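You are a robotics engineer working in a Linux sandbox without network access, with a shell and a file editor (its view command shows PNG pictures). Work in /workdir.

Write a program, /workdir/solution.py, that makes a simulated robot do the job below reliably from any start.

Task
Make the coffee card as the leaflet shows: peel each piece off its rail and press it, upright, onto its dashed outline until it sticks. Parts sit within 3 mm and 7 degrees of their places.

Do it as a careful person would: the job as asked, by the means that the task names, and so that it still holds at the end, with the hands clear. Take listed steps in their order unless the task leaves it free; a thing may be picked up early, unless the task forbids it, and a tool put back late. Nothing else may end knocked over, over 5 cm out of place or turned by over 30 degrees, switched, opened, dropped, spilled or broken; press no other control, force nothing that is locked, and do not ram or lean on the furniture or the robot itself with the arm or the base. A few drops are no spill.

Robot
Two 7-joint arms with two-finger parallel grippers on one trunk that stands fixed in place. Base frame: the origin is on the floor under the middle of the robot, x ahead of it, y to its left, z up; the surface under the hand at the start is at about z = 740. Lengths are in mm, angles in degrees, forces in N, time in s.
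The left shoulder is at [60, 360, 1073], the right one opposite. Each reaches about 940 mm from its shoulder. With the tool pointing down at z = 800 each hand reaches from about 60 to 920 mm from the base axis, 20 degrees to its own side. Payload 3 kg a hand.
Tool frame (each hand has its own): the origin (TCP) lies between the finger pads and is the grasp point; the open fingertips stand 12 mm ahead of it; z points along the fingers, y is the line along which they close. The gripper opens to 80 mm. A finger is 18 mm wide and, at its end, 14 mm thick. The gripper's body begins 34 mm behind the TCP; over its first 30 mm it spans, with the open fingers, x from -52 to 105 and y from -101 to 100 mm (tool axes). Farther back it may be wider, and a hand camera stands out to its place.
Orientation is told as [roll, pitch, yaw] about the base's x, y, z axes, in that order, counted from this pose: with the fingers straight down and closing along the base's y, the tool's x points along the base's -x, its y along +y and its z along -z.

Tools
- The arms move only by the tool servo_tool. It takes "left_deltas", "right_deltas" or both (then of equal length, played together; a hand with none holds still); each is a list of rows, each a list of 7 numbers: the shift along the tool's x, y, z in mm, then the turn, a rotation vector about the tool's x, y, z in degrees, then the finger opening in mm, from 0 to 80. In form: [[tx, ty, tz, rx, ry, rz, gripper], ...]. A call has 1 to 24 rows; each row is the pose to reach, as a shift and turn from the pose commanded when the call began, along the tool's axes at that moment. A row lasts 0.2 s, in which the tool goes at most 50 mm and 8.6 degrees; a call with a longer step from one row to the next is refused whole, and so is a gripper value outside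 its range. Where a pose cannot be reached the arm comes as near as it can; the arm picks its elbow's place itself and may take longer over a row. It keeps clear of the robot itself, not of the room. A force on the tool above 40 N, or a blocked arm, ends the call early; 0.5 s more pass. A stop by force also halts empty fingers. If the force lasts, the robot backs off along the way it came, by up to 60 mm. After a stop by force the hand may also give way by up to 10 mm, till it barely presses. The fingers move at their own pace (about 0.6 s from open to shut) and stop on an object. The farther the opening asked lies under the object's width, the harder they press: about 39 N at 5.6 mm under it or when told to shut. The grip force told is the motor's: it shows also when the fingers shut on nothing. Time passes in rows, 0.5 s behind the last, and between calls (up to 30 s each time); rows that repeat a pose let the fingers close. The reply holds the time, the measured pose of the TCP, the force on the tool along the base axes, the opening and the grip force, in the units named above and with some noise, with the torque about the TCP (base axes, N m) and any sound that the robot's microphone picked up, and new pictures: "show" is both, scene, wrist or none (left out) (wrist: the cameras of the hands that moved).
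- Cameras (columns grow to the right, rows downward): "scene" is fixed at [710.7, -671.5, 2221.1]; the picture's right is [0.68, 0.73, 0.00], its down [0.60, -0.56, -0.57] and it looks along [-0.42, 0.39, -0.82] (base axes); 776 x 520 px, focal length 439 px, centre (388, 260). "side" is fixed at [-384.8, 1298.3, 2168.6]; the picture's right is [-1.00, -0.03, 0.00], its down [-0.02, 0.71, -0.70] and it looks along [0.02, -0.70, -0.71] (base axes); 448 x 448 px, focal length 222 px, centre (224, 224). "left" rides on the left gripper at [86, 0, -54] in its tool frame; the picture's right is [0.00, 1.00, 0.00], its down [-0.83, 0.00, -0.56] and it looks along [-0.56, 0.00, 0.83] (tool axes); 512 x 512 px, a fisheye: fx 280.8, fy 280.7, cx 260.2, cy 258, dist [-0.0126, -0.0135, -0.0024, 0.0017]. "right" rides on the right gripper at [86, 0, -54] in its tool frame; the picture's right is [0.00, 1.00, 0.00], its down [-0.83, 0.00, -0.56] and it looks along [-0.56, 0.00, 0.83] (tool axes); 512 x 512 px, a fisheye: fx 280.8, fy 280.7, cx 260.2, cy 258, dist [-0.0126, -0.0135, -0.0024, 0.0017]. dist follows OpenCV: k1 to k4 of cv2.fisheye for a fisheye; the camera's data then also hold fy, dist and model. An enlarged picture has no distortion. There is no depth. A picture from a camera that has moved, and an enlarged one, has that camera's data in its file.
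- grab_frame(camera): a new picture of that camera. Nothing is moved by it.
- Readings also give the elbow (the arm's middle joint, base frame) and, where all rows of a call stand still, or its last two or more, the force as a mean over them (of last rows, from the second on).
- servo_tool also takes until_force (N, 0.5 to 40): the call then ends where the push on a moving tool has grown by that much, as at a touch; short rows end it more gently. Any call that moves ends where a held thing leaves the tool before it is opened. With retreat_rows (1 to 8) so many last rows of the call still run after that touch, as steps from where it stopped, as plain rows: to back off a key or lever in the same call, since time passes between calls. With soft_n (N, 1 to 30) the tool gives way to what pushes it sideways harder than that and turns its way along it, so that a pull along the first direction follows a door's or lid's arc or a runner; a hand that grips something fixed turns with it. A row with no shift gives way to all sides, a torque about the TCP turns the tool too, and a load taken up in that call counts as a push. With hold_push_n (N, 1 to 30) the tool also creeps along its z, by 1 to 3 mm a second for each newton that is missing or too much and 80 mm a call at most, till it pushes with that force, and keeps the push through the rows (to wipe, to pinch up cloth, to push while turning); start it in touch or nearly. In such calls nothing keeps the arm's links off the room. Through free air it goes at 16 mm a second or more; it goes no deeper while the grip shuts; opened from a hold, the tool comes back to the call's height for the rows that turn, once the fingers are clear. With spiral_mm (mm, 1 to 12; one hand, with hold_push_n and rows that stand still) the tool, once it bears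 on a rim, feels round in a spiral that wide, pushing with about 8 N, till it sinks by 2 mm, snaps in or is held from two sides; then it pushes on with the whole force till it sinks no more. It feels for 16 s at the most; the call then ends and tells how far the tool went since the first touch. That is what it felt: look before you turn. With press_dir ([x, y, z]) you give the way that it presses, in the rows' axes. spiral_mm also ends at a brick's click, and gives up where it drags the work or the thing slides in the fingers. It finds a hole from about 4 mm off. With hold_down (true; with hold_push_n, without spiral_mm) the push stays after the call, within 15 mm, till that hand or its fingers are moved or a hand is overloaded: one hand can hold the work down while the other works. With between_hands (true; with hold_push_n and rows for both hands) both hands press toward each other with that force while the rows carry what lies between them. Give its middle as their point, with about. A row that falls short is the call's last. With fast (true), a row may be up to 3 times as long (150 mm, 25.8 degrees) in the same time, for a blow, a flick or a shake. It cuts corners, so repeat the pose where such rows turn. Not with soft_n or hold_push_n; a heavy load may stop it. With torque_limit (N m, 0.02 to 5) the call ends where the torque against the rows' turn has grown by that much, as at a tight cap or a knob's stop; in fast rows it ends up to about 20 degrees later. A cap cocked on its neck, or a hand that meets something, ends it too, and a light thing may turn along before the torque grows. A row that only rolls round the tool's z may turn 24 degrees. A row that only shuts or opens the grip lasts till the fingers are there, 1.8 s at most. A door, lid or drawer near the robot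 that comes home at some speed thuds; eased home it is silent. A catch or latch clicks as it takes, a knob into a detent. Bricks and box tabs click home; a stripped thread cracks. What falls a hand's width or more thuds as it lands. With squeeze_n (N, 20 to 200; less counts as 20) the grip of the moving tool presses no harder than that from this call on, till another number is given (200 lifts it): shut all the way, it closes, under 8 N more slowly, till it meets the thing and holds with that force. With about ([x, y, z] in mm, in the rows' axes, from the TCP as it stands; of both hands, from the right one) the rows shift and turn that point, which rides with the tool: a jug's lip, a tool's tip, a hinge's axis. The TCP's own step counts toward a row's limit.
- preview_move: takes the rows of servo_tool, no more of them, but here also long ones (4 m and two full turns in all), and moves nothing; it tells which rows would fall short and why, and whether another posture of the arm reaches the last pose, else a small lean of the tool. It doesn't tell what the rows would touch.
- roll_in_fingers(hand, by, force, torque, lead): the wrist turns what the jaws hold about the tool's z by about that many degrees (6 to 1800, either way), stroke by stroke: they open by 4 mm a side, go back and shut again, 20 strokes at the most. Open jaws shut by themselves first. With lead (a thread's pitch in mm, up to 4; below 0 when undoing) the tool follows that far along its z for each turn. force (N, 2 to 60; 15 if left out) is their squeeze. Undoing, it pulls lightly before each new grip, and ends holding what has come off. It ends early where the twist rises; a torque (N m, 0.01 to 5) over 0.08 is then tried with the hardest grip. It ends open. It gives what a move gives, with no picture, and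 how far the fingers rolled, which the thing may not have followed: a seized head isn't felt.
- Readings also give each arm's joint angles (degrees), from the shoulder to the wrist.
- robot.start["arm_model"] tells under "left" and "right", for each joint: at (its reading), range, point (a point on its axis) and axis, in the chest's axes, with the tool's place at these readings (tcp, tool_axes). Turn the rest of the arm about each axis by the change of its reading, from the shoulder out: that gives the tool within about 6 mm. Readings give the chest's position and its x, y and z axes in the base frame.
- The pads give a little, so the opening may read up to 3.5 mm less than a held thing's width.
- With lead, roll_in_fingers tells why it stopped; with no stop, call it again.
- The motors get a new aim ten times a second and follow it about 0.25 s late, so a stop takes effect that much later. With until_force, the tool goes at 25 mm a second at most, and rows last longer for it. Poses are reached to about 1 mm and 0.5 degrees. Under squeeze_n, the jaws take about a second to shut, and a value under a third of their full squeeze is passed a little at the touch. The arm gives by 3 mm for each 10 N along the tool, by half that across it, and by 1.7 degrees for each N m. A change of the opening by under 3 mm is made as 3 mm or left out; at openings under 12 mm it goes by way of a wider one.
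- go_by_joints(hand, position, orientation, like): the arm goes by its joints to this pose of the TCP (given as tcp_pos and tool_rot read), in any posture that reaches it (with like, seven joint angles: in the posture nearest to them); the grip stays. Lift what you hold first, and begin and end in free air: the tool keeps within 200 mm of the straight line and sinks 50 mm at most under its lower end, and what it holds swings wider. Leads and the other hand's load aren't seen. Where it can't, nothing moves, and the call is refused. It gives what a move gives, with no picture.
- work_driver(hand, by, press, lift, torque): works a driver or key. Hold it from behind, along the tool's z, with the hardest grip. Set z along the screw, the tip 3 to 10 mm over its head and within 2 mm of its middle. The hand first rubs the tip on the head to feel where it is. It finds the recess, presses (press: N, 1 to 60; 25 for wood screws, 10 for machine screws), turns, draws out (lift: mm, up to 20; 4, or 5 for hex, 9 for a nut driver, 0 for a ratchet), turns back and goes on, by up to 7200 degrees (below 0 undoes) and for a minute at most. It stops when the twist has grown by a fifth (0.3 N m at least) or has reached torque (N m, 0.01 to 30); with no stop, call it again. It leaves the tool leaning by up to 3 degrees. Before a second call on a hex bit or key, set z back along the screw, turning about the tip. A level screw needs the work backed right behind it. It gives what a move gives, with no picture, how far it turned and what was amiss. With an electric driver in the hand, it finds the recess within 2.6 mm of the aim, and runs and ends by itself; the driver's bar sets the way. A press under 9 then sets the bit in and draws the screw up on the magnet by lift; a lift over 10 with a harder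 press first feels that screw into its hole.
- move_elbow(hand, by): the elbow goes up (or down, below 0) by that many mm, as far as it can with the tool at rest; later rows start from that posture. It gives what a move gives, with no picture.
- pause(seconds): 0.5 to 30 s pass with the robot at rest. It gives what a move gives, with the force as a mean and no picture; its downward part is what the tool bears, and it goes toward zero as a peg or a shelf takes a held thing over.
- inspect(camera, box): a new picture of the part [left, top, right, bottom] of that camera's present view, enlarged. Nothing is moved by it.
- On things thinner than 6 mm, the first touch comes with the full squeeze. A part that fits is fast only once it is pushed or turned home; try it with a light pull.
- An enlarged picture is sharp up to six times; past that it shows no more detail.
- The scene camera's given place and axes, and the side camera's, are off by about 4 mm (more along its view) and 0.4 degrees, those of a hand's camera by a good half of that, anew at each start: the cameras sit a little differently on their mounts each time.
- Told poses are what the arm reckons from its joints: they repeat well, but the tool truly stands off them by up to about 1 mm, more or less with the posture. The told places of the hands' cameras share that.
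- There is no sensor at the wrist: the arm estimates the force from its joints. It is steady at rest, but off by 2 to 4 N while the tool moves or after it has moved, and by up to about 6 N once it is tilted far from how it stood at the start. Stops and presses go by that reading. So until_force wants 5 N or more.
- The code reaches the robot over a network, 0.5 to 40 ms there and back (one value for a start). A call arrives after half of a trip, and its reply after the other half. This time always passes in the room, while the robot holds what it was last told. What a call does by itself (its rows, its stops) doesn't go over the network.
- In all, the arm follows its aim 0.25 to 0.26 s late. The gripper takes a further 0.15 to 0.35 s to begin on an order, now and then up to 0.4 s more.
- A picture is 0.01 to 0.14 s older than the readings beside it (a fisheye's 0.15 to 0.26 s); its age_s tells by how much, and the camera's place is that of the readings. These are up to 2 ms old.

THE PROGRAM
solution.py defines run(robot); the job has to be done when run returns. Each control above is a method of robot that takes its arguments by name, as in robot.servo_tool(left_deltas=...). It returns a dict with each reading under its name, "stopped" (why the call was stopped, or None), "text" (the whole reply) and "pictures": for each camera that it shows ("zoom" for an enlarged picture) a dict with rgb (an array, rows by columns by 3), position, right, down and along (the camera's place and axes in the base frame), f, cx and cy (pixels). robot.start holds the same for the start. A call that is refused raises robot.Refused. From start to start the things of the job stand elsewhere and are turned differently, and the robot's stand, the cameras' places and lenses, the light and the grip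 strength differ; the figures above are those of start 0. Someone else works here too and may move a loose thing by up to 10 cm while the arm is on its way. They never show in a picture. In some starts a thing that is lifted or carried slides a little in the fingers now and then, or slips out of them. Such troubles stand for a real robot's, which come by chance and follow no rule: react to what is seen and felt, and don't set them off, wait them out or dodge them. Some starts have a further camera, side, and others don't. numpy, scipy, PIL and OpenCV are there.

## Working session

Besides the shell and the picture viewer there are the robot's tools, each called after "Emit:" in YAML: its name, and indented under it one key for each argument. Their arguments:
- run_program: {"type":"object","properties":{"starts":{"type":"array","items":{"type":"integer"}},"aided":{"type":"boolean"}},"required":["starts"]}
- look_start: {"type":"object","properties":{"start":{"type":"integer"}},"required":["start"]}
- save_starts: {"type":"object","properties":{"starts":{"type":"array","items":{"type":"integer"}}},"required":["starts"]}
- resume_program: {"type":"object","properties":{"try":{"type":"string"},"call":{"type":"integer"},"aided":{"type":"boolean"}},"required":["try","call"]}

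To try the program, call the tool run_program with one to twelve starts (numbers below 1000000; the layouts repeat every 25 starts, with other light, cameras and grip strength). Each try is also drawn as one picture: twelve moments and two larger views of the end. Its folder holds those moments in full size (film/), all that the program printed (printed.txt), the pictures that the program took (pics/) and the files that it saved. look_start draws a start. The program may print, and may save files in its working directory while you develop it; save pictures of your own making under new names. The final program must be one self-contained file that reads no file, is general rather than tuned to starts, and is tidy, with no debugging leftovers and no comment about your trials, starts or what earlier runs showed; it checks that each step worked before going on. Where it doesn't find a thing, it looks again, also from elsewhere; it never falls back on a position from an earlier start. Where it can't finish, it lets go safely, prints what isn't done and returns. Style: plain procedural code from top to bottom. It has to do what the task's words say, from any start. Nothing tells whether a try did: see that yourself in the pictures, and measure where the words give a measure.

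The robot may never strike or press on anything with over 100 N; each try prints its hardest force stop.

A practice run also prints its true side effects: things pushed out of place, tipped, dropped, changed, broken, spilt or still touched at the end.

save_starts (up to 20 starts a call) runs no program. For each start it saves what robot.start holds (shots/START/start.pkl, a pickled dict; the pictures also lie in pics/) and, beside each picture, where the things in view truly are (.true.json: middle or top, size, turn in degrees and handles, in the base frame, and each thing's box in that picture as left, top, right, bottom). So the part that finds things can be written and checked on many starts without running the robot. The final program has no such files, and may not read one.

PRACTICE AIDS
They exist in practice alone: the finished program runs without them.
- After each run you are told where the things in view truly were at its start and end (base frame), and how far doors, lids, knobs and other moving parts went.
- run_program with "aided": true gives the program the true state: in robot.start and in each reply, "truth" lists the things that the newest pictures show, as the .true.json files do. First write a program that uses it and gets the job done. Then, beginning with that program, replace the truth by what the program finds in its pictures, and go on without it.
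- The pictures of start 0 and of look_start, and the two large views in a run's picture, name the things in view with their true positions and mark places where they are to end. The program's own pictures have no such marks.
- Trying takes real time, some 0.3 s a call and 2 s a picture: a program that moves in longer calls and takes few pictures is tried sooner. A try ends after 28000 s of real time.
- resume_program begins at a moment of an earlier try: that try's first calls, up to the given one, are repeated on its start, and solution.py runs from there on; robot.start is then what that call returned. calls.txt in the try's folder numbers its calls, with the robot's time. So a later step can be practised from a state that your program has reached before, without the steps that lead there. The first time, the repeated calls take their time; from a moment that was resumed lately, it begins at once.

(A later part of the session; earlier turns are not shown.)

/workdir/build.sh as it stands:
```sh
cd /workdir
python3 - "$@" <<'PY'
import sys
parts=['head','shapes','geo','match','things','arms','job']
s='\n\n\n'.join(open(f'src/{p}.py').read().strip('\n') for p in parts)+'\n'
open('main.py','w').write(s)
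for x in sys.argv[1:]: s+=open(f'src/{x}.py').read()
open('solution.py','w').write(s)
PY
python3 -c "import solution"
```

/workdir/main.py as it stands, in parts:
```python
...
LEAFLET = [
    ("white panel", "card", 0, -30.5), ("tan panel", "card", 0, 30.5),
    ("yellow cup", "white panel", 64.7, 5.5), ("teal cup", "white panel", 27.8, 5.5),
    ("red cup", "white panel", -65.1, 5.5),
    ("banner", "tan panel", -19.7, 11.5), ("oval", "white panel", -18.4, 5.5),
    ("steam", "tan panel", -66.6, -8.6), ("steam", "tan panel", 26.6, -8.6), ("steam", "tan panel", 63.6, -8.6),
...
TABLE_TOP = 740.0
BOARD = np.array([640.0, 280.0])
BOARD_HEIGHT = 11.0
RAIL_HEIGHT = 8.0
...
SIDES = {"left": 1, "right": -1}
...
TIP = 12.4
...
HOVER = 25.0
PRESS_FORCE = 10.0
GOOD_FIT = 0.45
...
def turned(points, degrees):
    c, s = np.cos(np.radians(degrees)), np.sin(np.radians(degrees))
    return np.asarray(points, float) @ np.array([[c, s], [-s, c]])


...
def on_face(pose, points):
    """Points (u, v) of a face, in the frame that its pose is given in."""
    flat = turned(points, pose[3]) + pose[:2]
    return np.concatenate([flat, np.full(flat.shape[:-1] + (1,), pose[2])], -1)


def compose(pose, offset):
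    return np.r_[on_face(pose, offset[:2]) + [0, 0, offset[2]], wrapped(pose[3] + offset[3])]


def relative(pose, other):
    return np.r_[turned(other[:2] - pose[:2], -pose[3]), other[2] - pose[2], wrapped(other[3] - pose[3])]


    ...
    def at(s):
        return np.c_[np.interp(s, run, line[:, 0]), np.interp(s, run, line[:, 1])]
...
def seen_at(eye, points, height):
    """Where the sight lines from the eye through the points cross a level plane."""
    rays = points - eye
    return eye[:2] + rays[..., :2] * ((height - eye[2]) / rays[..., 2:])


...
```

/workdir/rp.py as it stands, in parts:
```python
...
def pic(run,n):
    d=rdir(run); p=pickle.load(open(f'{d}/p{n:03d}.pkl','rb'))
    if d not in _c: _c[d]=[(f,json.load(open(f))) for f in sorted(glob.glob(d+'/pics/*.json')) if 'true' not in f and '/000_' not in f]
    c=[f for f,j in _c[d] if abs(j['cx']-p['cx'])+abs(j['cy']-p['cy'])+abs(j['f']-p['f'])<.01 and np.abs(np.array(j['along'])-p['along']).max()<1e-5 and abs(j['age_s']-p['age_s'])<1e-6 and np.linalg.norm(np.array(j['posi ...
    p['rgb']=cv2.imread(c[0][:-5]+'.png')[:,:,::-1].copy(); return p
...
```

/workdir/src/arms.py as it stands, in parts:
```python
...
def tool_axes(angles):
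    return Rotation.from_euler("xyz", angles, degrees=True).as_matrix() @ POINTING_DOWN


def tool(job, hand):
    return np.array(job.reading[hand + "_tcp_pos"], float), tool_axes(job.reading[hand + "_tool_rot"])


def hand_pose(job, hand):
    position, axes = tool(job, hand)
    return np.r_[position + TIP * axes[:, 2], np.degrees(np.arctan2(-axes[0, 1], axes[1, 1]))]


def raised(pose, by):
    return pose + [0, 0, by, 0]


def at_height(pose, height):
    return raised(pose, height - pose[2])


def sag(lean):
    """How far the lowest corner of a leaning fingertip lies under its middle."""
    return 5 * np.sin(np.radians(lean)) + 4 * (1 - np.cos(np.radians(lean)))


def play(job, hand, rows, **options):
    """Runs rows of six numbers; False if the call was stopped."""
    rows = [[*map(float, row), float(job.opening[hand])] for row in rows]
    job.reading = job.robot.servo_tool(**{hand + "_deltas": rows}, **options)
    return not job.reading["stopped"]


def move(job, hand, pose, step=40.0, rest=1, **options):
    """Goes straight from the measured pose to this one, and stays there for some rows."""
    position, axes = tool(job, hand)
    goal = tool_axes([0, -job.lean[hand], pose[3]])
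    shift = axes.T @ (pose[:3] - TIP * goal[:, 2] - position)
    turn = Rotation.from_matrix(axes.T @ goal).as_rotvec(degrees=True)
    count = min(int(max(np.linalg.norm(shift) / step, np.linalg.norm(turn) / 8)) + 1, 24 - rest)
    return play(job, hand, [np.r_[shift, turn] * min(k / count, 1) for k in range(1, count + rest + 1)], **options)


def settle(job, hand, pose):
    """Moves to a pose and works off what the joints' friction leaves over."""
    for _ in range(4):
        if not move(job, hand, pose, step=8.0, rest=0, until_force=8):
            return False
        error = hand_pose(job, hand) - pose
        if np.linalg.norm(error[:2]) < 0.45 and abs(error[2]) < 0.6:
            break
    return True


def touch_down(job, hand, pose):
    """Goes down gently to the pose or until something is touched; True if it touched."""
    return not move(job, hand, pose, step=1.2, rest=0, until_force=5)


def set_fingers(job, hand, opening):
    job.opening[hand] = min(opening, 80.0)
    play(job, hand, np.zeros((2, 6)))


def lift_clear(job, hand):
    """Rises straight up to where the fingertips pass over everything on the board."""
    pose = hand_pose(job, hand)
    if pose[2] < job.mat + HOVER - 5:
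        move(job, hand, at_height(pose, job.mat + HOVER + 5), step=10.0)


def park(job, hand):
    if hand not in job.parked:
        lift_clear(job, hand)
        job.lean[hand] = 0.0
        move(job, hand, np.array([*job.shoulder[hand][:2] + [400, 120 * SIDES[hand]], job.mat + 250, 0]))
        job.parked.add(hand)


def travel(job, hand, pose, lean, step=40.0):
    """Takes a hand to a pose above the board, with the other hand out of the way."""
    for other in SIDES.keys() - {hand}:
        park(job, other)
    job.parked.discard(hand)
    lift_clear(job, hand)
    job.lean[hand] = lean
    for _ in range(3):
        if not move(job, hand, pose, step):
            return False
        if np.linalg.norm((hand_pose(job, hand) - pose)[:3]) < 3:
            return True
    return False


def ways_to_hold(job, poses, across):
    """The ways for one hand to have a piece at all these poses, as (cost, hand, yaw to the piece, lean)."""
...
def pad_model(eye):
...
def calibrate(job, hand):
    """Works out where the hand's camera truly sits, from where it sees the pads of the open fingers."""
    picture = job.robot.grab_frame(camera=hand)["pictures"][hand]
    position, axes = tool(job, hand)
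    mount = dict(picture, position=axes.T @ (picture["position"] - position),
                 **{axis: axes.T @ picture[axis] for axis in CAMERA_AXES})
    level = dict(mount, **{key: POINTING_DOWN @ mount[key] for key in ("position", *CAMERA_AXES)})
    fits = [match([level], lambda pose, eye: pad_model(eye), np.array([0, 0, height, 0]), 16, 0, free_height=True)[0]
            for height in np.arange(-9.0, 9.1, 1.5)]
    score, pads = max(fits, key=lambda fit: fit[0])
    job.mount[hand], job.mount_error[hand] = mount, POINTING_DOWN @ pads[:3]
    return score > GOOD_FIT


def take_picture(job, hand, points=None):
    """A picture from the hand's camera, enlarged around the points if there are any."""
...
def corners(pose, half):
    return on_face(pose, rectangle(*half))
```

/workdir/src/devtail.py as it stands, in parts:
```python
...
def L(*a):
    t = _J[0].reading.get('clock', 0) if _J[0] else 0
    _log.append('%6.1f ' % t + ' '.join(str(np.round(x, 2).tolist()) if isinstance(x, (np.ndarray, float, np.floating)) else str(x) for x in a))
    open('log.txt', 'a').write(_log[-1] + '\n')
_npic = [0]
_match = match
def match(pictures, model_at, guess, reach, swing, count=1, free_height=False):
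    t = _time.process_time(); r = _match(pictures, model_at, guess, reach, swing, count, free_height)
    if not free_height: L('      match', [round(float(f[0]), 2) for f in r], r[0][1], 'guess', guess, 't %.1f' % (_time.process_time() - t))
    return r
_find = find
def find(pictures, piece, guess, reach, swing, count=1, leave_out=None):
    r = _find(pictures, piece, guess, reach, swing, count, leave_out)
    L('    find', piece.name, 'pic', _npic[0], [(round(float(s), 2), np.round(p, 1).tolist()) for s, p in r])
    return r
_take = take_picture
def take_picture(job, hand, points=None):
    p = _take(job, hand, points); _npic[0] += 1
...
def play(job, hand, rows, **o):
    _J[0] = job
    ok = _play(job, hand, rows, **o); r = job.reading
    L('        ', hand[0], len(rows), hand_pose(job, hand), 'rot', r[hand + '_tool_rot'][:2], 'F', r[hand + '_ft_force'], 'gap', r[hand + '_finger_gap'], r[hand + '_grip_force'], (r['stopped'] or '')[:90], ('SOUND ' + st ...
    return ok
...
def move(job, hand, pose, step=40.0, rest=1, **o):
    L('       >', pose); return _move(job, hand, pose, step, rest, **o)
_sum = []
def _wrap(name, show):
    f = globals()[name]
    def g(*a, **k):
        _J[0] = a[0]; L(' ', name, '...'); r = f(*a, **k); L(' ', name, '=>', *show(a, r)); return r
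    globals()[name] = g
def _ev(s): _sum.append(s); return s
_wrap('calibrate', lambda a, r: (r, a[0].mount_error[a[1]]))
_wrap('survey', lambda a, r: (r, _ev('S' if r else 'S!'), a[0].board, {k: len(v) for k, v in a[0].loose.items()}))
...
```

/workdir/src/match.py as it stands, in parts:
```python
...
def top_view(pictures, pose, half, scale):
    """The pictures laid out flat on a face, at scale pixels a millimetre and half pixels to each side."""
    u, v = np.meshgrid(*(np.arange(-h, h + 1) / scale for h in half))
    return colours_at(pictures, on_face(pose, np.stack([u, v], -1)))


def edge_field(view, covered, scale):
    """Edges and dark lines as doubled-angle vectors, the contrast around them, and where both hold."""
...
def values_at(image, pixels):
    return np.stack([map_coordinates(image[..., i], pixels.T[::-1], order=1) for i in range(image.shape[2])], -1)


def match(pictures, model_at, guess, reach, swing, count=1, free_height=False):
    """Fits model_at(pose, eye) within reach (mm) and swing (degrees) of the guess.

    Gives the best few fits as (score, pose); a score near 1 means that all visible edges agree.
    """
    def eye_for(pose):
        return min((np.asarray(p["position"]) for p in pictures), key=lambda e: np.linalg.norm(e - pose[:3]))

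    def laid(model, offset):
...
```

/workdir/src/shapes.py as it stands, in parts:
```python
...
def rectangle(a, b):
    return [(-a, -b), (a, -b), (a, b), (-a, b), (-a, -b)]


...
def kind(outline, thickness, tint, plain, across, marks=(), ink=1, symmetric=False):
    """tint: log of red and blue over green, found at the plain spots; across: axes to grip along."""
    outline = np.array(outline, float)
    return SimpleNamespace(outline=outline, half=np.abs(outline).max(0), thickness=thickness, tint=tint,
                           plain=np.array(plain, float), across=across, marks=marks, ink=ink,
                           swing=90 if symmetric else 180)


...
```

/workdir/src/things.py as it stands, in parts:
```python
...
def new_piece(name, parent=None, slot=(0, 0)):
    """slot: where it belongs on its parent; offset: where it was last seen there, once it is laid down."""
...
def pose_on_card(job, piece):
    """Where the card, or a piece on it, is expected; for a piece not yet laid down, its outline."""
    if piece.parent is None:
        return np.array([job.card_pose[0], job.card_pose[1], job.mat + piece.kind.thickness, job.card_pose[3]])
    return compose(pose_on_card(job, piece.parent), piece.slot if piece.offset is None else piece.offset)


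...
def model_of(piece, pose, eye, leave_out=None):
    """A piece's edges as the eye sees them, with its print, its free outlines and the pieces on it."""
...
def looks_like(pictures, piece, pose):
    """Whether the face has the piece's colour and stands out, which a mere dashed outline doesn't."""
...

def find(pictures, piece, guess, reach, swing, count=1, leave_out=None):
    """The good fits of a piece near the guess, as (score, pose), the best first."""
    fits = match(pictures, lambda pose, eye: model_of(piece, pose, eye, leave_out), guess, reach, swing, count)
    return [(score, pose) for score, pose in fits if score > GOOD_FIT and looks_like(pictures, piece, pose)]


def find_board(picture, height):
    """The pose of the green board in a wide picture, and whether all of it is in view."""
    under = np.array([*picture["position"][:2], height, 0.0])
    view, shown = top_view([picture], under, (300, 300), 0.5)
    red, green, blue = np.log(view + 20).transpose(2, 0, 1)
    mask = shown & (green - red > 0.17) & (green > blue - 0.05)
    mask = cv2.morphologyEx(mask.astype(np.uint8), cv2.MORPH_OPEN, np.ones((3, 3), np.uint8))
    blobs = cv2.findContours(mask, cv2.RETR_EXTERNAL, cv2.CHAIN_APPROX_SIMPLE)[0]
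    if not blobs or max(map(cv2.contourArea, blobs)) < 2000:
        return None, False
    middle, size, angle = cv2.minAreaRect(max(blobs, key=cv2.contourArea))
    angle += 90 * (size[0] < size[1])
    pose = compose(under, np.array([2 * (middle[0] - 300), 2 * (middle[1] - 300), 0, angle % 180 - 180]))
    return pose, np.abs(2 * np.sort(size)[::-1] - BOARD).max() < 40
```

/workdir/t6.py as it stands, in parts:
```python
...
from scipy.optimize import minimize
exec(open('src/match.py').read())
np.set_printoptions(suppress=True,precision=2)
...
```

```bash
cd /workdir; python3 - <<'EOF'
s=open('src/match.py').read()
a=s.index('def match(')
s=s[:a]+'''def match(pictures, model_at, guess, reach, swing, depth, count=1):
    """Fits model_at(pose, eye) to pictures from one eye, within reach (mm), swing (degrees) and depth (mm) of the guess.

    Gives the best few fits as (score, pose); a score near 1 means that all visible edges agree.
    """
    eye = np.asarray(pictures[0]["position"])

    def laid(model, offset):
        points = on_face(compose(guess, offset), model[:, :2]) + model[:, :3] * [0, 0, 1]
        spots = turned(seen_at(eye, points, guess[2]) - guess[:2], -guess[3])
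        angle = 2 * (np.arctan2(model[:, 4], model[:, 3]) + np.radians(offset[3]))
        direction, ink = np.c_[np.cos(angle), np.sin(angle)], model[:, 5:]
        return spots, np.c_[direction * (ink == 0), direction * ink]

    def placed(u, v, rise, turn):
        """The offset from the guess of a model that is seen at (u, v) and lies rise higher on that sight line."""
        to_eye = relative(guess, np.r_[eye, 0])[:3] - [u, v, 0]
        return np.r_[np.array([u, v, 0]) + to_eye / to_eye[2] * np.clip(rise, -depth - 1, depth + 1), turn]

    def agreement(field, model, values):
        spots, wanted = laid(model, placed(*values))
        return (values_at(field, spots * scale + half) * wanted).sum(1)

    model = model_at(guess, eye)
    size = np.abs(model[:, :2]).max()
    rise_step, turn_step = 1.4 * (eye[2] - guess[2]) / size, min(5.0, np.degrees(1.4 / size))
    trials = [(rise, turn) for rise in spread(depth, rise_step) for turn in spread(swing, turn_step)]
    layouts = [laid(model, placed(0, 0, *trial)) for trial in trials]
    span = np.ceil(2 * np.max([np.abs(spots).max(0) for spots, _ in layouts], 0)).astype(int) + 4
    slack = np.ceil(2 * np.broadcast_to(reach, 2)).astype(int)
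    fine = int(np.clip(450 // (span + slack).max(), 1, 4))
    scale, half = 2 * fine, (span + slack) * fine
    field, contrast, known = edge_field(*top_view(pictures, guess, half, scale), scale)
    level, sharp = field / contrast, field / np.sqrt(contrast)
    rough = np.ascontiguousarray(cv2.GaussianBlur(level, (0, 0), 0.3 * scale)[::fine, ::fine])

    best = np.full(2 * slack[::-1] + 1, -np.inf, np.float32)
    best_trial = np.zeros(best.shape, int)
    for index, (spots, wanted) in enumerate(layouts):
        template = np.zeros((*(2 * span[::-1] + 1), 4), np.float32)
        np.add.at(template, tuple((np.rint(2 * spots).astype(int) + span).T[::-1]), wanted)
        votes = cv2.matchTemplate(rough, template, cv2.TM_CCORR)
        best_trial[votes > best] = index
        best = np.maximum(best, votes)

    fits = []
    units = np.array([0.4, 0.4, min(rise_step, depth) / 3, turn_step / 3])
    options = dict(initial_simplex=np.eye(5)[:, 1:], xatol=0.05, fatol=0.1)
    for _ in range(count):
        row, column = np.unravel_index(best.argmax(), best.shape)
        values = np.array([(column - slack[0]) / 2, (row - slack[1]) / 2, *trials[best_trial[row, column]]])
        cv2.circle(best, (int(column), int(row)), 20, -1e9, -1)
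        model = model_at(compose(guess, placed(*values)), eye)
        values += units * minimize(lambda k: -agreement(sharp, model, values + k * units).sum(), np.zeros(4),
                                   method="Nelder-Mead", options=options).x
        visible = values_at(known, laid(model, placed(*values))[0] * scale + half).sum()
        score = np.minimum(agreement(level, model, values), 1).sum() / max(visible, min(0.6 * len(model), 250))
        fits.append((score, compose(guess, placed(*values))))
    return sorted(fits, key=lambda fit: -fit[0])
'''
s=s.replace('''def match(''','''def spread(limit, step):
    """Evenly spaced values such that all between -limit and limit lie within half a step of one."""
    count = max(int(np.ceil(2 * limit / step)), 1)
    return (np.arange(count) - (count - 1) / 2) * 2 * limit / count


def match(''')
open('src/match.py','w').write(s)

s=open('src/things.py').read()
a=s.index('def find('); b=s.index('def find_board')
s=s[:a]+'''def find(pictures, piece, guess, reach, swing, depth=2.5, count=1, leave_out=None):
    """The poses of the good fits of a piece near the guess, the best first; heights come from apparent size."""
    fits = match(pictures, lambda pose, eye: model_of(piece, pose, eye, leave_out), guess, reach, swing, depth, count)
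    return [pose for score, pose in fits if score > GOOD_FIT and looks_like(pictures, piece, pose)]


def brought_to(picture, pose, height, spot=(0, 0)):
    """A fitted pose, slid along the sight line through one spot of it to a height that is known better."""
    point = on_face(pose, spot)
    return np.r_[pose[:2] + seen_at(picture["position"], point, height) - point[:2], height, pose[3]]


'''+s[b:]
open('src/things.py','w').write(s)

s=open('src/arms.py').read()
a=s.index('def play('); b=s.index('def set_fingers')
s=s[:a]+'''def play(job, hand, rows, **options):
    """Runs rows of six numbers; False if the call was stopped."""
    rows = [[*map(float, row), float(job.opening[hand])] for row in rows]
    job.reading = job.robot.servo_tool(**{hand + "_deltas": rows}, **options)
    return not job.reading["stopped"]


def move(job, hand, pose, step=40.0, rest=1, **options):
    """Goes straight to a pose and stays there for some rows; False if stopped on the way."""
    position, axes = job.aim[hand]
    goal = tool_axes([0, -job.lean[hand], pose[3]])
    way = pose[:3] - TIP * goal[:, 2] - position
    turn = Rotation.from_matrix(axes.T @ goal).as_rotvec(degrees=True)
    count = min(int(max(np.linalg.norm(way) / step, np.linalg.norm(turn) / 8)) + 1, 24 - rest)
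    rows = [np.r_[axes.T @ way, turn] * min(k / count, 1) for k in range(1, count + rest + 1)]
    through = play(job, hand, rows, **options)
    part = 1.0 if through else np.clip((tool(job, hand)[0] - position) @ way / (way @ way + 1e-9), 0, 1)
    job.aim[hand] = position + part * way, axes @ Rotation.from_rotvec(part * turn, degrees=True).as_matrix()
    return through


def move_to_height(job, hand, height, **options):
    """Goes straight up or down."""
    return move(job, hand, at_height(tips_of(*job.aim[hand]), height), **options)


def touch_down(job, hand, height):
    """Goes down gently to that height or until something is touched; True if it touched."""
    return not move_to_height(job, hand, height, step=1.2, rest=0, until_force=5.5)


'''+s[b:]
s=s.replace('''def hand_pose(job, hand):
    position, axes = tool(job, hand)
    return np.r_[position + TIP * axes[:, 2], np.degrees(np.arctan2(-axes[0, 1], axes[1, 1]))]
''','''def tips_of(position, axes):
    return np.r_[position + TIP * axes[:, 2], np.degrees(np.arctan2(-axes[0, 1], axes[1, 1]))]


def hand_pose(job, hand):
    return tips_of(*tool(job, hand))
''')
s=s.replace('''    pose = hand_pose(job, hand)
    if pose[2] < job.mat + HOVER - 5:
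        move(job, hand, at_height(pose, job.mat + HOVER + 5), step=10.0)
''','''    if hand_pose(job, hand)[2] < job.mat + HOVER - 5:
        move_to_height(job, hand, job.mat + HOVER + 5, step=10.0)
''')
s=s.replace('''        if not move(job, hand, pose, step):
            return False
        if np.linalg.norm((hand_pose(job, hand) - pose)[:3]) < 3:
            return True
''','''        through = move(job, hand, pose, step)
        if through and np.linalg.norm((hand_pose(job, hand) - pose)[:3]) < 1.5:
            return True
        job.aim[hand] = tool(job, hand)
        if not through:
            break
''')
a=s.index('    fits = [match([level]'); b=s.index('    job.mount[hand], job')
s=s[:a]+'''    score, pads = match([level], lambda pose, eye: pad_model(eye), np.zeros(4), 10, 0, 10)[0]
'''+s[b:]
open('src/arms.py','w').write(s)
EOF
cat > src/job.py <<'EOF'
# ---------------------------------------------------------------- the job

def overlook(job, hand):
    """Brings the hand's camera high over the board, trying from several places. False if the board isn't seen."""
    for elsewhere in ([0, 0], [0, 200], [0, -200], [-100, 0]):
        middle = job.board[:2] + elsewhere
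        for _ in range(2):
            travel(job, hand, np.array([min(middle[0], 750) - 20, middle[1], job.mat + 310, 0]), 0.0)
            board, whole = find_board(take_picture(job, hand), job.mat)
            if board is None:
                break
            if whole and np.linalg.norm(board[:2] - middle) < 70:
                job.board = board
                return True
            middle = board[:2]
    return False


def survey(job, hand):
    """Looks over the whole board for the card and for every piece that isn't stuck on yet."""
    if not overlook(job, hand):
        return False
    pictures = [take_picture(job, hand, corners(compose(job.board, np.r_[BOARD * [u, v], 0, 0]), BOARD / [5.6, 3.6]))
                for u in (0, -1 / 3, 1 / 3) for v in (-1 / 4, 1 / 4)]
    cards = find(pictures, job.card, raised(job.board, 1), 40, 3, depth=6)
    if cards:
        job.card_pose = brought_to(pictures[0], cards[0], job.mat + 1)
    for name in dict.fromkeys(piece.name for piece in job.pieces if not piece.stuck):
        job.loose[name] = find_loose(job, pictures, name)
    return bool(cards)


def find_loose(job, pictures, name):
    """The poses of the loose pieces of one kind: upright as on their rails or, failing that, turned any way."""
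    same = [piece for piece in job.pieces if piece.name == name]
    taken = [pose_on_card(job, piece) for piece in same if piece.stuck]
    piece, poses = same[-1], []
    guess = raised(job.board, RAIL_HEIGHT + piece.kind.thickness)
    for swing, depth in ((3, 2.5), (piece.kind.swing, 8)):
        if len(taken + poses) < len(same):
            for pose in find(pictures, piece, guess, BOARD / 2, swing, depth, count=len(same) + 6):
                pose = brought_to(pictures[0], pose, guess[2])
                if all(np.linalg.norm((pose - other)[:2]) > 12 for other in taken + poses):
                    poses.append(pose)
    return poses[:len(same) - len(taken)]


def choose(job, piece):
    """Which loose piece to take for this outline, one astray on the card first, and by which hand, yaw and lean."""
    place = pose_on_card(job, piece)
    ways = [((np.abs(relative(job.card_pose, pose)[:2]) > job.card.kind.half + 10).any(), cost, index, hand, yaw, lean)
            for index, pose in enumerate(job.loose[piece.name])
            for cost, hand, yaw, lean in ways_to_hold(job, [pose, place], piece.kind.across)]
    return min(ways)[2:] if ways else None


def holding(job, hand, width):
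    return abs(job.reading[hand + "_finger_gap"] - width + 0.5) < 2.5 and job.reading[hand + "_grip_force"] > 5


def let_go(job, hand, width):
    set_fingers(job, hand, width + 6)
    move_to_height(job, hand, job.mat + RAIL_HEIGHT + HOVER, step=8.0)


def pick_up(job, piece, pose, hand, yaw, lean, width):
    """Pinches the piece by its edges and peels it off. Gives its pose relative to the hand, or None."""
    thickness, grasp = piece.kind.thickness, np.array([0, 0, 0, yaw])
    job.opening[hand] = width + 6
    if not travel(job, hand, at_height(compose(pose, grasp), job.mat + RAIL_HEIGHT + HOVER), lean):
        return None
    picture = take_picture(job, hand, corners(pose, piece.kind.half + 15))
    fits = find([picture], piece, at_height(pose, job.mat + 6 + thickness), 14, 8, depth=6)
    if not fits:
        return None
    high = fits[0][2] - thickness - job.mat > RAIL_HEIGHT - 2
    pose = brought_to(picture, fits[0], job.mat + (RAIL_HEIGHT if high else 2) + thickness)

    move(job, hand, raised(compose(pose, grasp), 10), step=12.0, rest=0)
    move_to_height(job, hand, pose[2] + 2 + sag(lean), step=5.0, rest=0, until_force=8)
    if not touch_down(job, hand, job.mat - 6):
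        return None
    floor = hand_pose(job, hand)[2] - sag(lean)
    bottom = floor + RAIL_HEIGHT if high and floor < job.mat + 2.5 else floor
    if high and abs(bottom - RAIL_HEIGHT - job.mat) < 1.5:
        job.mat = bottom - RAIL_HEIGHT
    pose = brought_to(picture, fits[0], bottom + thickness)

    move(job, hand, at_height(compose(pose, grasp), max(bottom - 0.7, floor + sag(lean) + 0.2)), step=4.0, rest=0)
    set_fingers(job, hand, width + 2)
    set_fingers(job, hand, width - 2)
    held = relative(hand_pose(job, hand), pose)
    if not holding(job, hand, width):
        return None
    move_to_height(job, hand, bottom + 4, step=1.5, rest=0)
    move_to_height(job, hand, job.mat + RAIL_HEIGHT + HOVER, step=8.0, rest=0)
    return held if holding(job, hand, width) else None


def picture_of_outline(job, hand, piece, pose):
    """A picture of the piece at that pose and of the parent around its outline."""
    limit = piece.parent.kind.half + 8
    around = (piece.slot[:2] + np.array(rectangle(*piece.kind.half + 45))).clip(-limit, limit)
    return take_picture(job, hand, np.vstack([on_face(pose_on_card(job, piece.parent), around),
                                              corners(pose, piece.kind.half + 6)]))


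def find_parent(job, picture, piece, leave_out=None):
    guess = pose_on_card(job, piece.parent)
    fits = find([picture], piece.parent, guess, 7, 3, leave_out=leave_out)
    return brought_to(picture, fits[0], guess[2], piece.slot[:2]) if fits else None


def lay_down(job, piece, held, hand, width):
    """Carries the piece low to its outline, lines it up by what the camera shows, and lets it go there."""
    lean = job.lean[hand]
    for _ in range(3):
        hover = raised(compose(pose_on_card(job, piece), relative(held, np.zeros(4))), HOVER)
        travel(job, hand, hover, lean, step=25.0)
        if not holding(job, hand, width):
            return False
        tips = hand_pose(job, hand)
        guess = compose(tips, held)
        picture = picture_of_outline(job, hand, piece, guess)
        fits = find([picture], piece, guess, 7, 10)
        if fits:
            held = relative(tips, brought_to(picture, fits[0], guess[2]))
        picture["blind"].append((raised(compose(tips, held), -1.5), -piece.kind.half - 3, piece.kind.half + 3))
        parent = find_parent(job, picture, piece)
        if parent is not None:
            break
        survey(job, hand)
    else:
        return False

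    goal = compose(compose(parent, piece.slot), relative(held, np.zeros(4)))
    goal = at_height(goal, max(goal[2], parent[2] + sag(lean)))
    move(job, hand, raised(goal, 14), step=8.0, rest=0)
    move(job, hand, raised(goal, 3.5), step=4.0, rest=0)
    if not holding(job, hand, width):
        return False
    touch_down(job, hand, goal[2] - 0.3)
    let_go(job, hand, width)
    return True


def check_place(job, piece, hand):
    """Measures how the piece lies on its parent. Gives its pose, or None if either isn't seen."""
    picture = picture_of_outline(job, hand, piece, pose_on_card(job, piece))
    parent = find_parent(job, picture, piece, leave_out=piece)
    fits = [] if parent is None else find([picture], piece, compose(parent, piece.slot), 8, 10)
    pose = brought_to(picture, fits[0], parent[2] + piece.kind.thickness) if fits else None
    piece.offset = relative(parent, pose) if fits else None
    return pose


def within(piece, distance, angle):
    if piece.offset is None:
        return False
    error = piece.offset - piece.slot
    return np.linalg.norm(error[:2]) < distance and abs(error[3]) < angle


def press(job, piece, pose, hand, yaw):
    """Presses the piece on with the shut fingertips, a long one at three spots. True if the force was felt."""
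    set_fingers(job, hand, 0.0)
    for u in (0, -55, 55) if piece.kind.half[0] > 60 else (0,):
        spot = compose(pose, np.array([u, 0, sag(job.lean[hand]), yaw]))
        move(job, hand, raised(spot, 10), step=20.0, rest=0)
        move(job, hand, raised(spot, 3), step=4.0, rest=2)
        idle = job.reading[hand + "_ft_force"][2]
        if not touch_down(job, hand, spot[2] - 7):
            return False
        inward = job.shoulder[hand][:2] - spot[:2]
        push = np.array([*0.25 * inward / np.linalg.norm(inward), -1, 0])
        surface = tips_of(*job.aim[hand])
        for depth in (6.5, 8.5, 10.5):
            move(job, hand, surface + depth * push, step=1.2, rest=5)
            if job.reading[hand + "_ft_force"][2] - idle > PRESS_FORCE:
                break
        else:
            return False
        move(job, hand, surface, step=2.5, rest=0)
        move(job, hand, raised(surface, 10), step=5.0, rest=0)
    return True


def add_piece(job, piece):
    """Takes one piece from wherever it lies to its outline and sticks it on; tries anew where a step fails."""
    hand = "left"
    for attempt in range(8):
        way = choose(job, piece)
        if way:
            index, hand, yaw, lean = way
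            width = 2 * piece.kind.half[1 if yaw % 180 == 0 else 0]
            held = pick_up(job, piece, job.loose[piece.name].pop(index), hand, yaw, lean, width)
            if held is not None and lay_down(job, piece, held, hand, width):
                pose = check_place(job, piece, hand)
                if within(piece, 2.0 + 0.1 * attempt, 4) and press(job, piece, pose, hand, yaw):
                    job.opening[hand] = width + 10
                    move(job, hand, compose(pose, np.array([0, 0, HOVER, yaw])), step=20.0, rest=3)
                    pose = check_place(job, piece, hand)
                    if within(piece, 2.6, 6):
                        piece.stuck = True
                        return True
                piece.offset = None
                if pose is not None:
                    job.loose[piece.name].append(pose)
                    continue
            else:
                let_go(job, hand, width)
        survey(job, hand)
    return False


def run(robot):
    start = robot.start
    card = new_piece("card")
    pieces = []
    for name, onto, u, v in LEAFLET:
        pieces.append(new_piece(name, next(piece for piece in [card, *pieces] if piece.name == onto), (u, v)))
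    shoulder = {hand: np.array(start["chest position"])
                + np.array(start["arm_model"][hand]["point"][0]) @ np.array(start["chest axes"]) for hand in SIDES}
    between_hands = (np.array(start["left_tcp_pos"]) + start["right_tcp_pos"]) / 2
    job = SimpleNamespace(robot=robot, reading=start, shoulder=shoulder, card=card, pieces=pieces, card_pose=None,
                          loose={}, mat=TABLE_TOP + BOARD_HEIGHT, board=between_hands + [150, 0, 0], parked=set(),
                          opening=dict.fromkeys(SIDES, 80.0), lean=dict.fromkeys(SIDES, 0.0), mount={}, mount_error={})
    job.aim = {hand: tool(job, hand) for hand in SIDES}
    try:
        for hand in SIDES:
            if not calibrate(job, hand):
                park(job, hand)
                calibrate(job, hand)
        if survey(job, "left") or survey(job, "right"):
            for piece in pieces:
                if not add_piece(job, piece):
                    break
    except robot.Refused as refusal:
        print("The robot refused a move:", refusal)
    for hand in SIDES:
        park(job, hand)
    for piece in pieces:
        if not piece.stuck:
            print(f"Not done: the {piece.name} isn't stuck on the {piece.parent.name}.")
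EOF
python3 - <<'EOF'
s=open('/workdir/src/devtail.py').read()
a=s.index('_match = match'); b=s.index('_take = ')
s=s[:a]+'''_match = match
_last = [None]
def match(pictures, model_at, guess, reach, swing, depth, count=1):
    t = _time.process_time(); r = _match(pictures, model_at, guess, reach, swing, depth, count)
    _last[0] = ([round(float(f[0]), 2) for f in r], r[0][1], 'dz', r[0][1][2] - guess[2], 'guess', guess, 't %.1f' % (_time.process_time() - t))
    return r
_find = find
def find(pictures, piece, guess, reach, swing, depth=2.5, count=1, leave_out=None):
    r = _find(pictures, piece, guess, reach, swing, depth, count, leave_out)
    L('    find', piece.name, 'pic', _npic[0], 'n', len(r), *_last[0])
    return r
'''+s[b:]
s=s.replace("L('       >', pose); return","_goal[0] = pose; return").replace("_npic = [0]","_npic = [0]; _goal = [None]")
s=s.replace("hand_pose(job, hand), 'rot',","np.round(hand_pose(job, hand), 1), 'err', np.round(hand_pose(job, hand) - _goal[0], 1) if _goal[0] is not None else '',").replace(" r[hand + '_tool_rot'][:2], 'F'"," 'F'").replace("(r['stopped'] or '')[:90]","(r['stopped'] or '').replace('the force on the tool changed by as much as was asked', 'TOUCH').split('; the commanded')[0][:160]")
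s=s.replace("_wrap('calibrate', lambda a, r: (r, ","_wrap('calibrate', lambda a, r: (r, _last[0][0], ")
open('/workdir/src/devtail.py','w').write(s)
EOF
sh build.sh devtail; python3 t13.py
cat > t14.py <<'EOF'
from rp import *
import time,main
card,ps=pieces()
for n,pc,g,d in ((8,ps[0],[585,283.5,761,-90],6),(16,ps[0],[585.1,283.5,761,-89.7],6),(20,ps[1],[679.9,283,761,-89.8],6),(17,ps[0],[650.1,60.6,779.2,-89.7],2.5),(21,ps[1],[710.4,60.2,778.9,-90.2],2.5),(18,ps[0],[650.3,60.4,754,-89.7],2.5),(22,ps[1],[707.9,60.8,754,-89.5],2.5)):
    p=pic('015',n); t=time.time(); g=np.array(g,float)
    f=match([p],lambda pose,eye:model_of(pc,pose,eye),g,14,8,d)[0]; print(n,f,brought_to(p,f[1],g[2]),time.time()-t)
EOF
python3 t14.py
```

```text
[ 0.77  0.03 -0.11 -0.06] [0.02 2.09 1.45 2.75] 0.7260076432878757 0.15758109092712402
[-0.03 -0.01  0.06] [0.02 0.02 0.03] [0.08 0.06 0.13]
8 (np.float64(0.8788815777048868), array([584.87, 284.68, 762.97, -89.69])) [584.94 282.85 761.   -89.69] 1.5223877429962158
16 (np.float64(0.8805750226192434), array([585.04, 284.44, 762.56, -89.59])) [585.08 282.98 761.   -89.59] 1.5031983852386475
20 (np.float64(0.8229191047651958), array([679.78, 283.5 , 762.2 , -89.73])) [679.82 282.35 761.   -89.73] 1.679818868637085
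17 (np.float64(0.841823155983531), array([650.14,  62.41, 780.36, -89.71])) [650.17  60.95 779.2  -89.71] 0.9934415817260742
21 (np.float64(0.769889692484635), array([709.71,  62.09, 780.03, -90.04])) [709.74  60.68 778.9  -90.04] 0.9856832027435303
18 (np.float64(0.8782394587860237), array([650.23,  60.7 , 754.88, -89.7 ])) [650.24  59.96 754.   -89.7 ] 0.8169169425964355
22 (np.float64(0.7574440137833797), array([707.81,  61.02, 754.61, -89.5 ])) [707.83  60.51 754.   -89.5 ] 0.8191516399383545
```

```bash
cd /workdir && ls && wc -l src/*.py && cat src/head.py src/shapes.py src/geo.py
```

```text
body.py
build.sh
dev.py
lib.py
main.py
mont.py
my
pics
rp.py
runs
shapes_dev.py
shots
solution.py
src
start0
t10.py
t11.py
t12.py
t13.py
t14.py
t15.py
t2.py
t3.py
t4.py
t5.py
t6.py
t7.py
t8.py
t9.py
t_pad.py
  163 src/arms.py
   59 src/devtail.py
   55 src/geo.py
    9 src/head.py
  244 src/job.py
  118 src/match.py
   95 src/shapes.py
   81 src/things.py
  824 total
"""Makes the coffee card: peels every piece off its rail and presses it onto its dashed outline."""
from types import SimpleNamespace

import cv2
import numpy as np
from scipy.ndimage import map_coordinates
from scipy.optimize import minimize
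from scipy.spatial.transform import Rotation

# ---------------------------------------------------------------- the pieces, in mm, anticlockwise

def ellipse(u, v, a, b):
    return [(u + a * np.cos(t), v + b * np.sin(t)) for t in np.linspace(0, 2 * np.pi, 49)]


def rectangle(a, b):
    return [(-a, -b), (a, -b), (a, b), (-a, b), (-a, -b)]


def mirrored(half):
    return half + [(-u, v) for u, v in half[::-1]]


CUP = [(-13, -14), (10.4, -14), (12, -13.6), (13.1, -12.4), (13.5, -10.6), (13.1, -8.2), (13.6, -6), (15.3, -3.3),
       (16.2, 1.1), (16, 4), (15.1, 6.3), (14.1, 7.5), (11.5, 9.4), (9.7, 12), (6.8, 13.2), (1.9, 13.9), (-3.8, 14),
       (-9, 13.5), (-13, 12.3), (-14.2, 10.5), (-11.9, -2.7), (-12.2, -5.5), (-13.6, -7.4), (-15.6, -8.9),
       (-16.2, -11.3), (-15.2, -13.2), (-13, -14)]
CUP_PRINT = [(ellipse(-1.75, 10.5, 11.15, 2.25), 0),
             ([(-12.8, 10.3), (-9.4, -9.5), (5.9, -9.5), (9.3, 10.3)], 0),
             ([(-9.4, -9.3), (-13.8, -9.3), (-14.8, -11), (-13.8, -12.6), (11.4, -12.6), (12.4, -11), (11.4, -9.3),
               (5.9, -9.3)], 0)]
CUP_PRINT += [([(6.6, -5.7), (8.5, -5.9), (10.5, -5.2), (12.3, -3.2), (13.5, -0.8), (13.9, 1.8), (13.2, 4.7),
                (11.9, 6.1), (10.4, 6.5), (8.6, 6)], side) for side in (-1.1, 1.1)]
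STEAM = [(-2.5, -14.8), (2.5, -14.9), (3.9, -14.3), (5.7, -12.7), (7.2, -10.7), (7.8, -8.6), (7.6, -6.6), (6.1, -3.2),
         (5.6, -0.8), (5.8, 1.4), (6.9, 4.2), (6.9, 5.8), (6.3, 6.9), (3.4, 9.6), (2.6, 10.9), (1.6, 13.6), (0, 14.8),
         (-1.6, 14.8), (-3.3, 13.6), (-6, 8.3), (-7.3, 5), (-7.7, 1.1), (-7, -1.5), (-4.9, -5.6), (-4.4, -7),
         (-4.2, -9.2), (-4.7, -12.2), (-4.1, -13.8), (-2.5, -14.8)]
STEAM_PRINT = [(line, side) for side in (-0.87, 0.87) for line in (
    [(-0.8, 12), (-3.5, 7), (-4.7, 4), (-5, 1.5), (-4.2, -1), (-1.5, -5), (-0.4, -7.3), (-0.3, -9), (-1.8, -12)],
    [(4.2, 5), (2.4, 3.3), (1.3, 1), (1.2, -0.8), (2, -2.8), (4.2, -5.8), (4.9, -8), (4.4, -10), (2.2, -12)])]
HEART = mirrored([(0, -6.1), (0.5, -5.9), (1.6, -4.2), (5, -1), (6.2, 0.6), (6.7, 2.4), (6.4, 3.8), (5.5, 5), (4, 6),
                  (2.5, 6.1), (1.1, 5.6), (0, 4.7)])
BANNER = mirrored([(0, -8), (30, -8), (26, 0), (30, 8), (0, 8)])


def kind(outline, thickness, tint, plain, across, marks=(), ink=1, symmetric=False):
    """tint: log of red and blue over green, found at the plain spots; across: axes to grip along."""
    outline = np.array(outline, float)
    return SimpleNamespace(outline=outline, half=np.abs(outline).max(0), thickness=thickness, tint=tint,
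                           plain=np.array(plain, float), across=across, marks=marks, ink=ink,
                           swing=90 if symmetric else 180)


def cup_kind(tint):
    return kind(CUP, 3, tint, [(-8, -6), (4, -6), (-9, 6), (6, 6), (-2, 6.5)], "v", CUP_PRINT)


def panel_kind(tint):
    return kind(rectangle(84, 28), 2, tint, [(u, v) for u in range(-80, 81, 10) for v in (-25, 24)], "v")


KINDS = {
    "card": kind(rectangle(89, 63.5), 1, (0.43, -0.27), [(u, v) for u in range(-86, 87, 4) for v in (-61, 61)], "",
                 ink=-1),
    "white panel": panel_kind((0.05, -0.06)),
    "tan panel": panel_kind((0.17, -0.27)),
    "yellow cup": cup_kind((0.27, -1.06)),
    "teal cup": cup_kind((-0.79, -0.12)),
    "red cup": cup_kind((1.07, -0.12)),
    "banner": kind(BANNER, 3, (0.43, 0.03), [(u, v) for u in (-20, 0, 20) for v in (-5.5, 5.5)], "v", symmetric=True),
    "oval": kind(ellipse(0, 0, 25, 13), 3, (0.4, -0.3), ellipse(0, 0, 21, 10), "v", symmetric=True),
    "steam": kind(STEAM, 3, (0.07, -0.11), [(0, 7), (1, 9), (-1.5, 3), (-1.5, -1), (2, -7)], "u", STEAM_PRINT),
    "heart": kind(HEART, 3, (0.1, -0.07), [(0, 0), (-3, 2.5), (3, 2.5)], "vu"),
}

# The leaflet's order: each piece, what it goes on, and the middle of its dashed outline there.
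LEAFLET = [
    ("white panel", "card", 0, -30.5), ("tan panel", "card", 0, 30.5),
    ("yellow cup", "white panel", 64.7, 5.5), ("teal cup", "white panel", 27.8, 5.5),
    ("red cup", "white panel", -65.1, 5.5),
    ("banner", "tan panel", -19.7, 11.5), ("oval", "white panel", -18.4, 5.5),
    ("steam", "tan panel", -66.6, -8.6), ("steam", "tan panel", 26.6, -8.6), ("steam", "tan panel", 63.6, -8.6),
    ("heart", "red cup", -1.8, -0.5), ("heart", "teal cup", -1.8, -0.5), ("heart", "yellow cup", -1.8, -0.5),
]
DASH_INSET = 0.8
TABLE_TOP = 740.0
BOARD = np.array([640.0, 280.0])
BOARD_HEIGHT = 11.0
RAIL_HEIGHT = 8.0

# The robot. PAD is the outline of an open finger's pad as its camera sees it: ahead, sideways and above the TCP.
PAD = np.array([(7.6, 47.9, 6.5), (-9.6, 47.9, 6.5), (-9.7, 49.2, 6.5), (-7.1, 50.3, -10.5), (-6.4, 39.9, -11),
                (-2.5, 40.3, -12), (0.6, 41.5, -12), (2.5, 40.3, -12), (5.9, 40.5, -12), (9.4, 40.6, -9.5),
                (9.7, 40.6, -6), (7.1, 41, -2), (9.9, 40.6, -1.5), (7.2, 39.5, 6.5), (7.6, 47.9, 6.5)])
SIDES = {"left": 1, "right": -1}
POINTING_DOWN = np.diag([-1.0, 1.0, -1.0])
CAMERA_AXES = ("right", "down", "along")
TIP = 12.4
REACH = 803.0
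WRIST = 170.0

HOVER = 25.0
PRESS_FORCE = 10.0
GOOD_FIT = 0.45
# ---------------------------------------------------------------- geometry
# A pose is [x, y, z, turn] of a level face; u runs to its right and v to its top.

def turned(points, degrees):
    c, s = np.cos(np.radians(degrees)), np.sin(np.radians(degrees))
    return np.asarray(points, float) @ np.array([[c, s], [-s, c]])


def wrapped(degrees):
    return (degrees + 180.0) % 360.0 - 180.0


def on_face(pose, points):
    """Points (u, v) of a face, in the frame that its pose is given in."""
    flat = turned(points, pose[3]) + pose[:2]
    return np.concatenate([flat, np.full(flat.shape[:-1] + (1,), pose[2])], -1)


def compose(pose, offset):
    return np.r_[on_face(pose, offset[:2]) + [0, 0, offset[2]], wrapped(pose[3] + offset[3])]


def relative(pose, other):
    return np.r_[turned(other[:2] - pose[:2], -pose[3]), other[2] - pose[2], wrapped(other[3] - pose[3])]


def sampled(line, inset=0.0):
    """Points half a millimetre apart along a polyline, and the normals to its right."""
    line = np.asarray(line, float).reshape(-1, 2)
    run = np.r_[0, np.cumsum(np.hypot(*np.diff(line, axis=0).T))]
    def at(s):
        return np.c_[np.interp(s, run, line[:, 0]), np.interp(s, run, line[:, 1])]
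    s = np.arange(0.25, run[-1], 0.5)
    normals = turned(at(s + 0.4) - at(s - 0.4), -90)
    normals /= np.linalg.norm(normals, axis=1, keepdims=True)
    return at(s) - inset * normals, normals


def project(picture, points):
    rays = np.asarray(points, float) - picture["position"]
    x, y, z = (rays @ np.asarray(picture[axis]) for axis in ("right", "down", "along"))
    if picture.get("model") == "fisheye":
        radius = np.maximum(np.hypot(x, y), 1e-9)
        angle = np.arctan2(radius, z)
        gain = angle * np.polyval([*picture["dist"][::-1], 1.0], angle ** 2) / radius
    else:
        gain = 1.0 / np.maximum(z, 1e-6)
    return np.stack([picture["cx"] + picture["f"] * x * gain,
                     picture["cy"] + picture.get("fy", picture["f"]) * y * gain], -1)


def seen_at(eye, points, height):
    """Where the sight lines from the eye through the points cross a level plane."""
    rays = points - eye
    return eye[:2] + rays[..., :2] * ((height - eye[2]) / rays[..., 2:])
```

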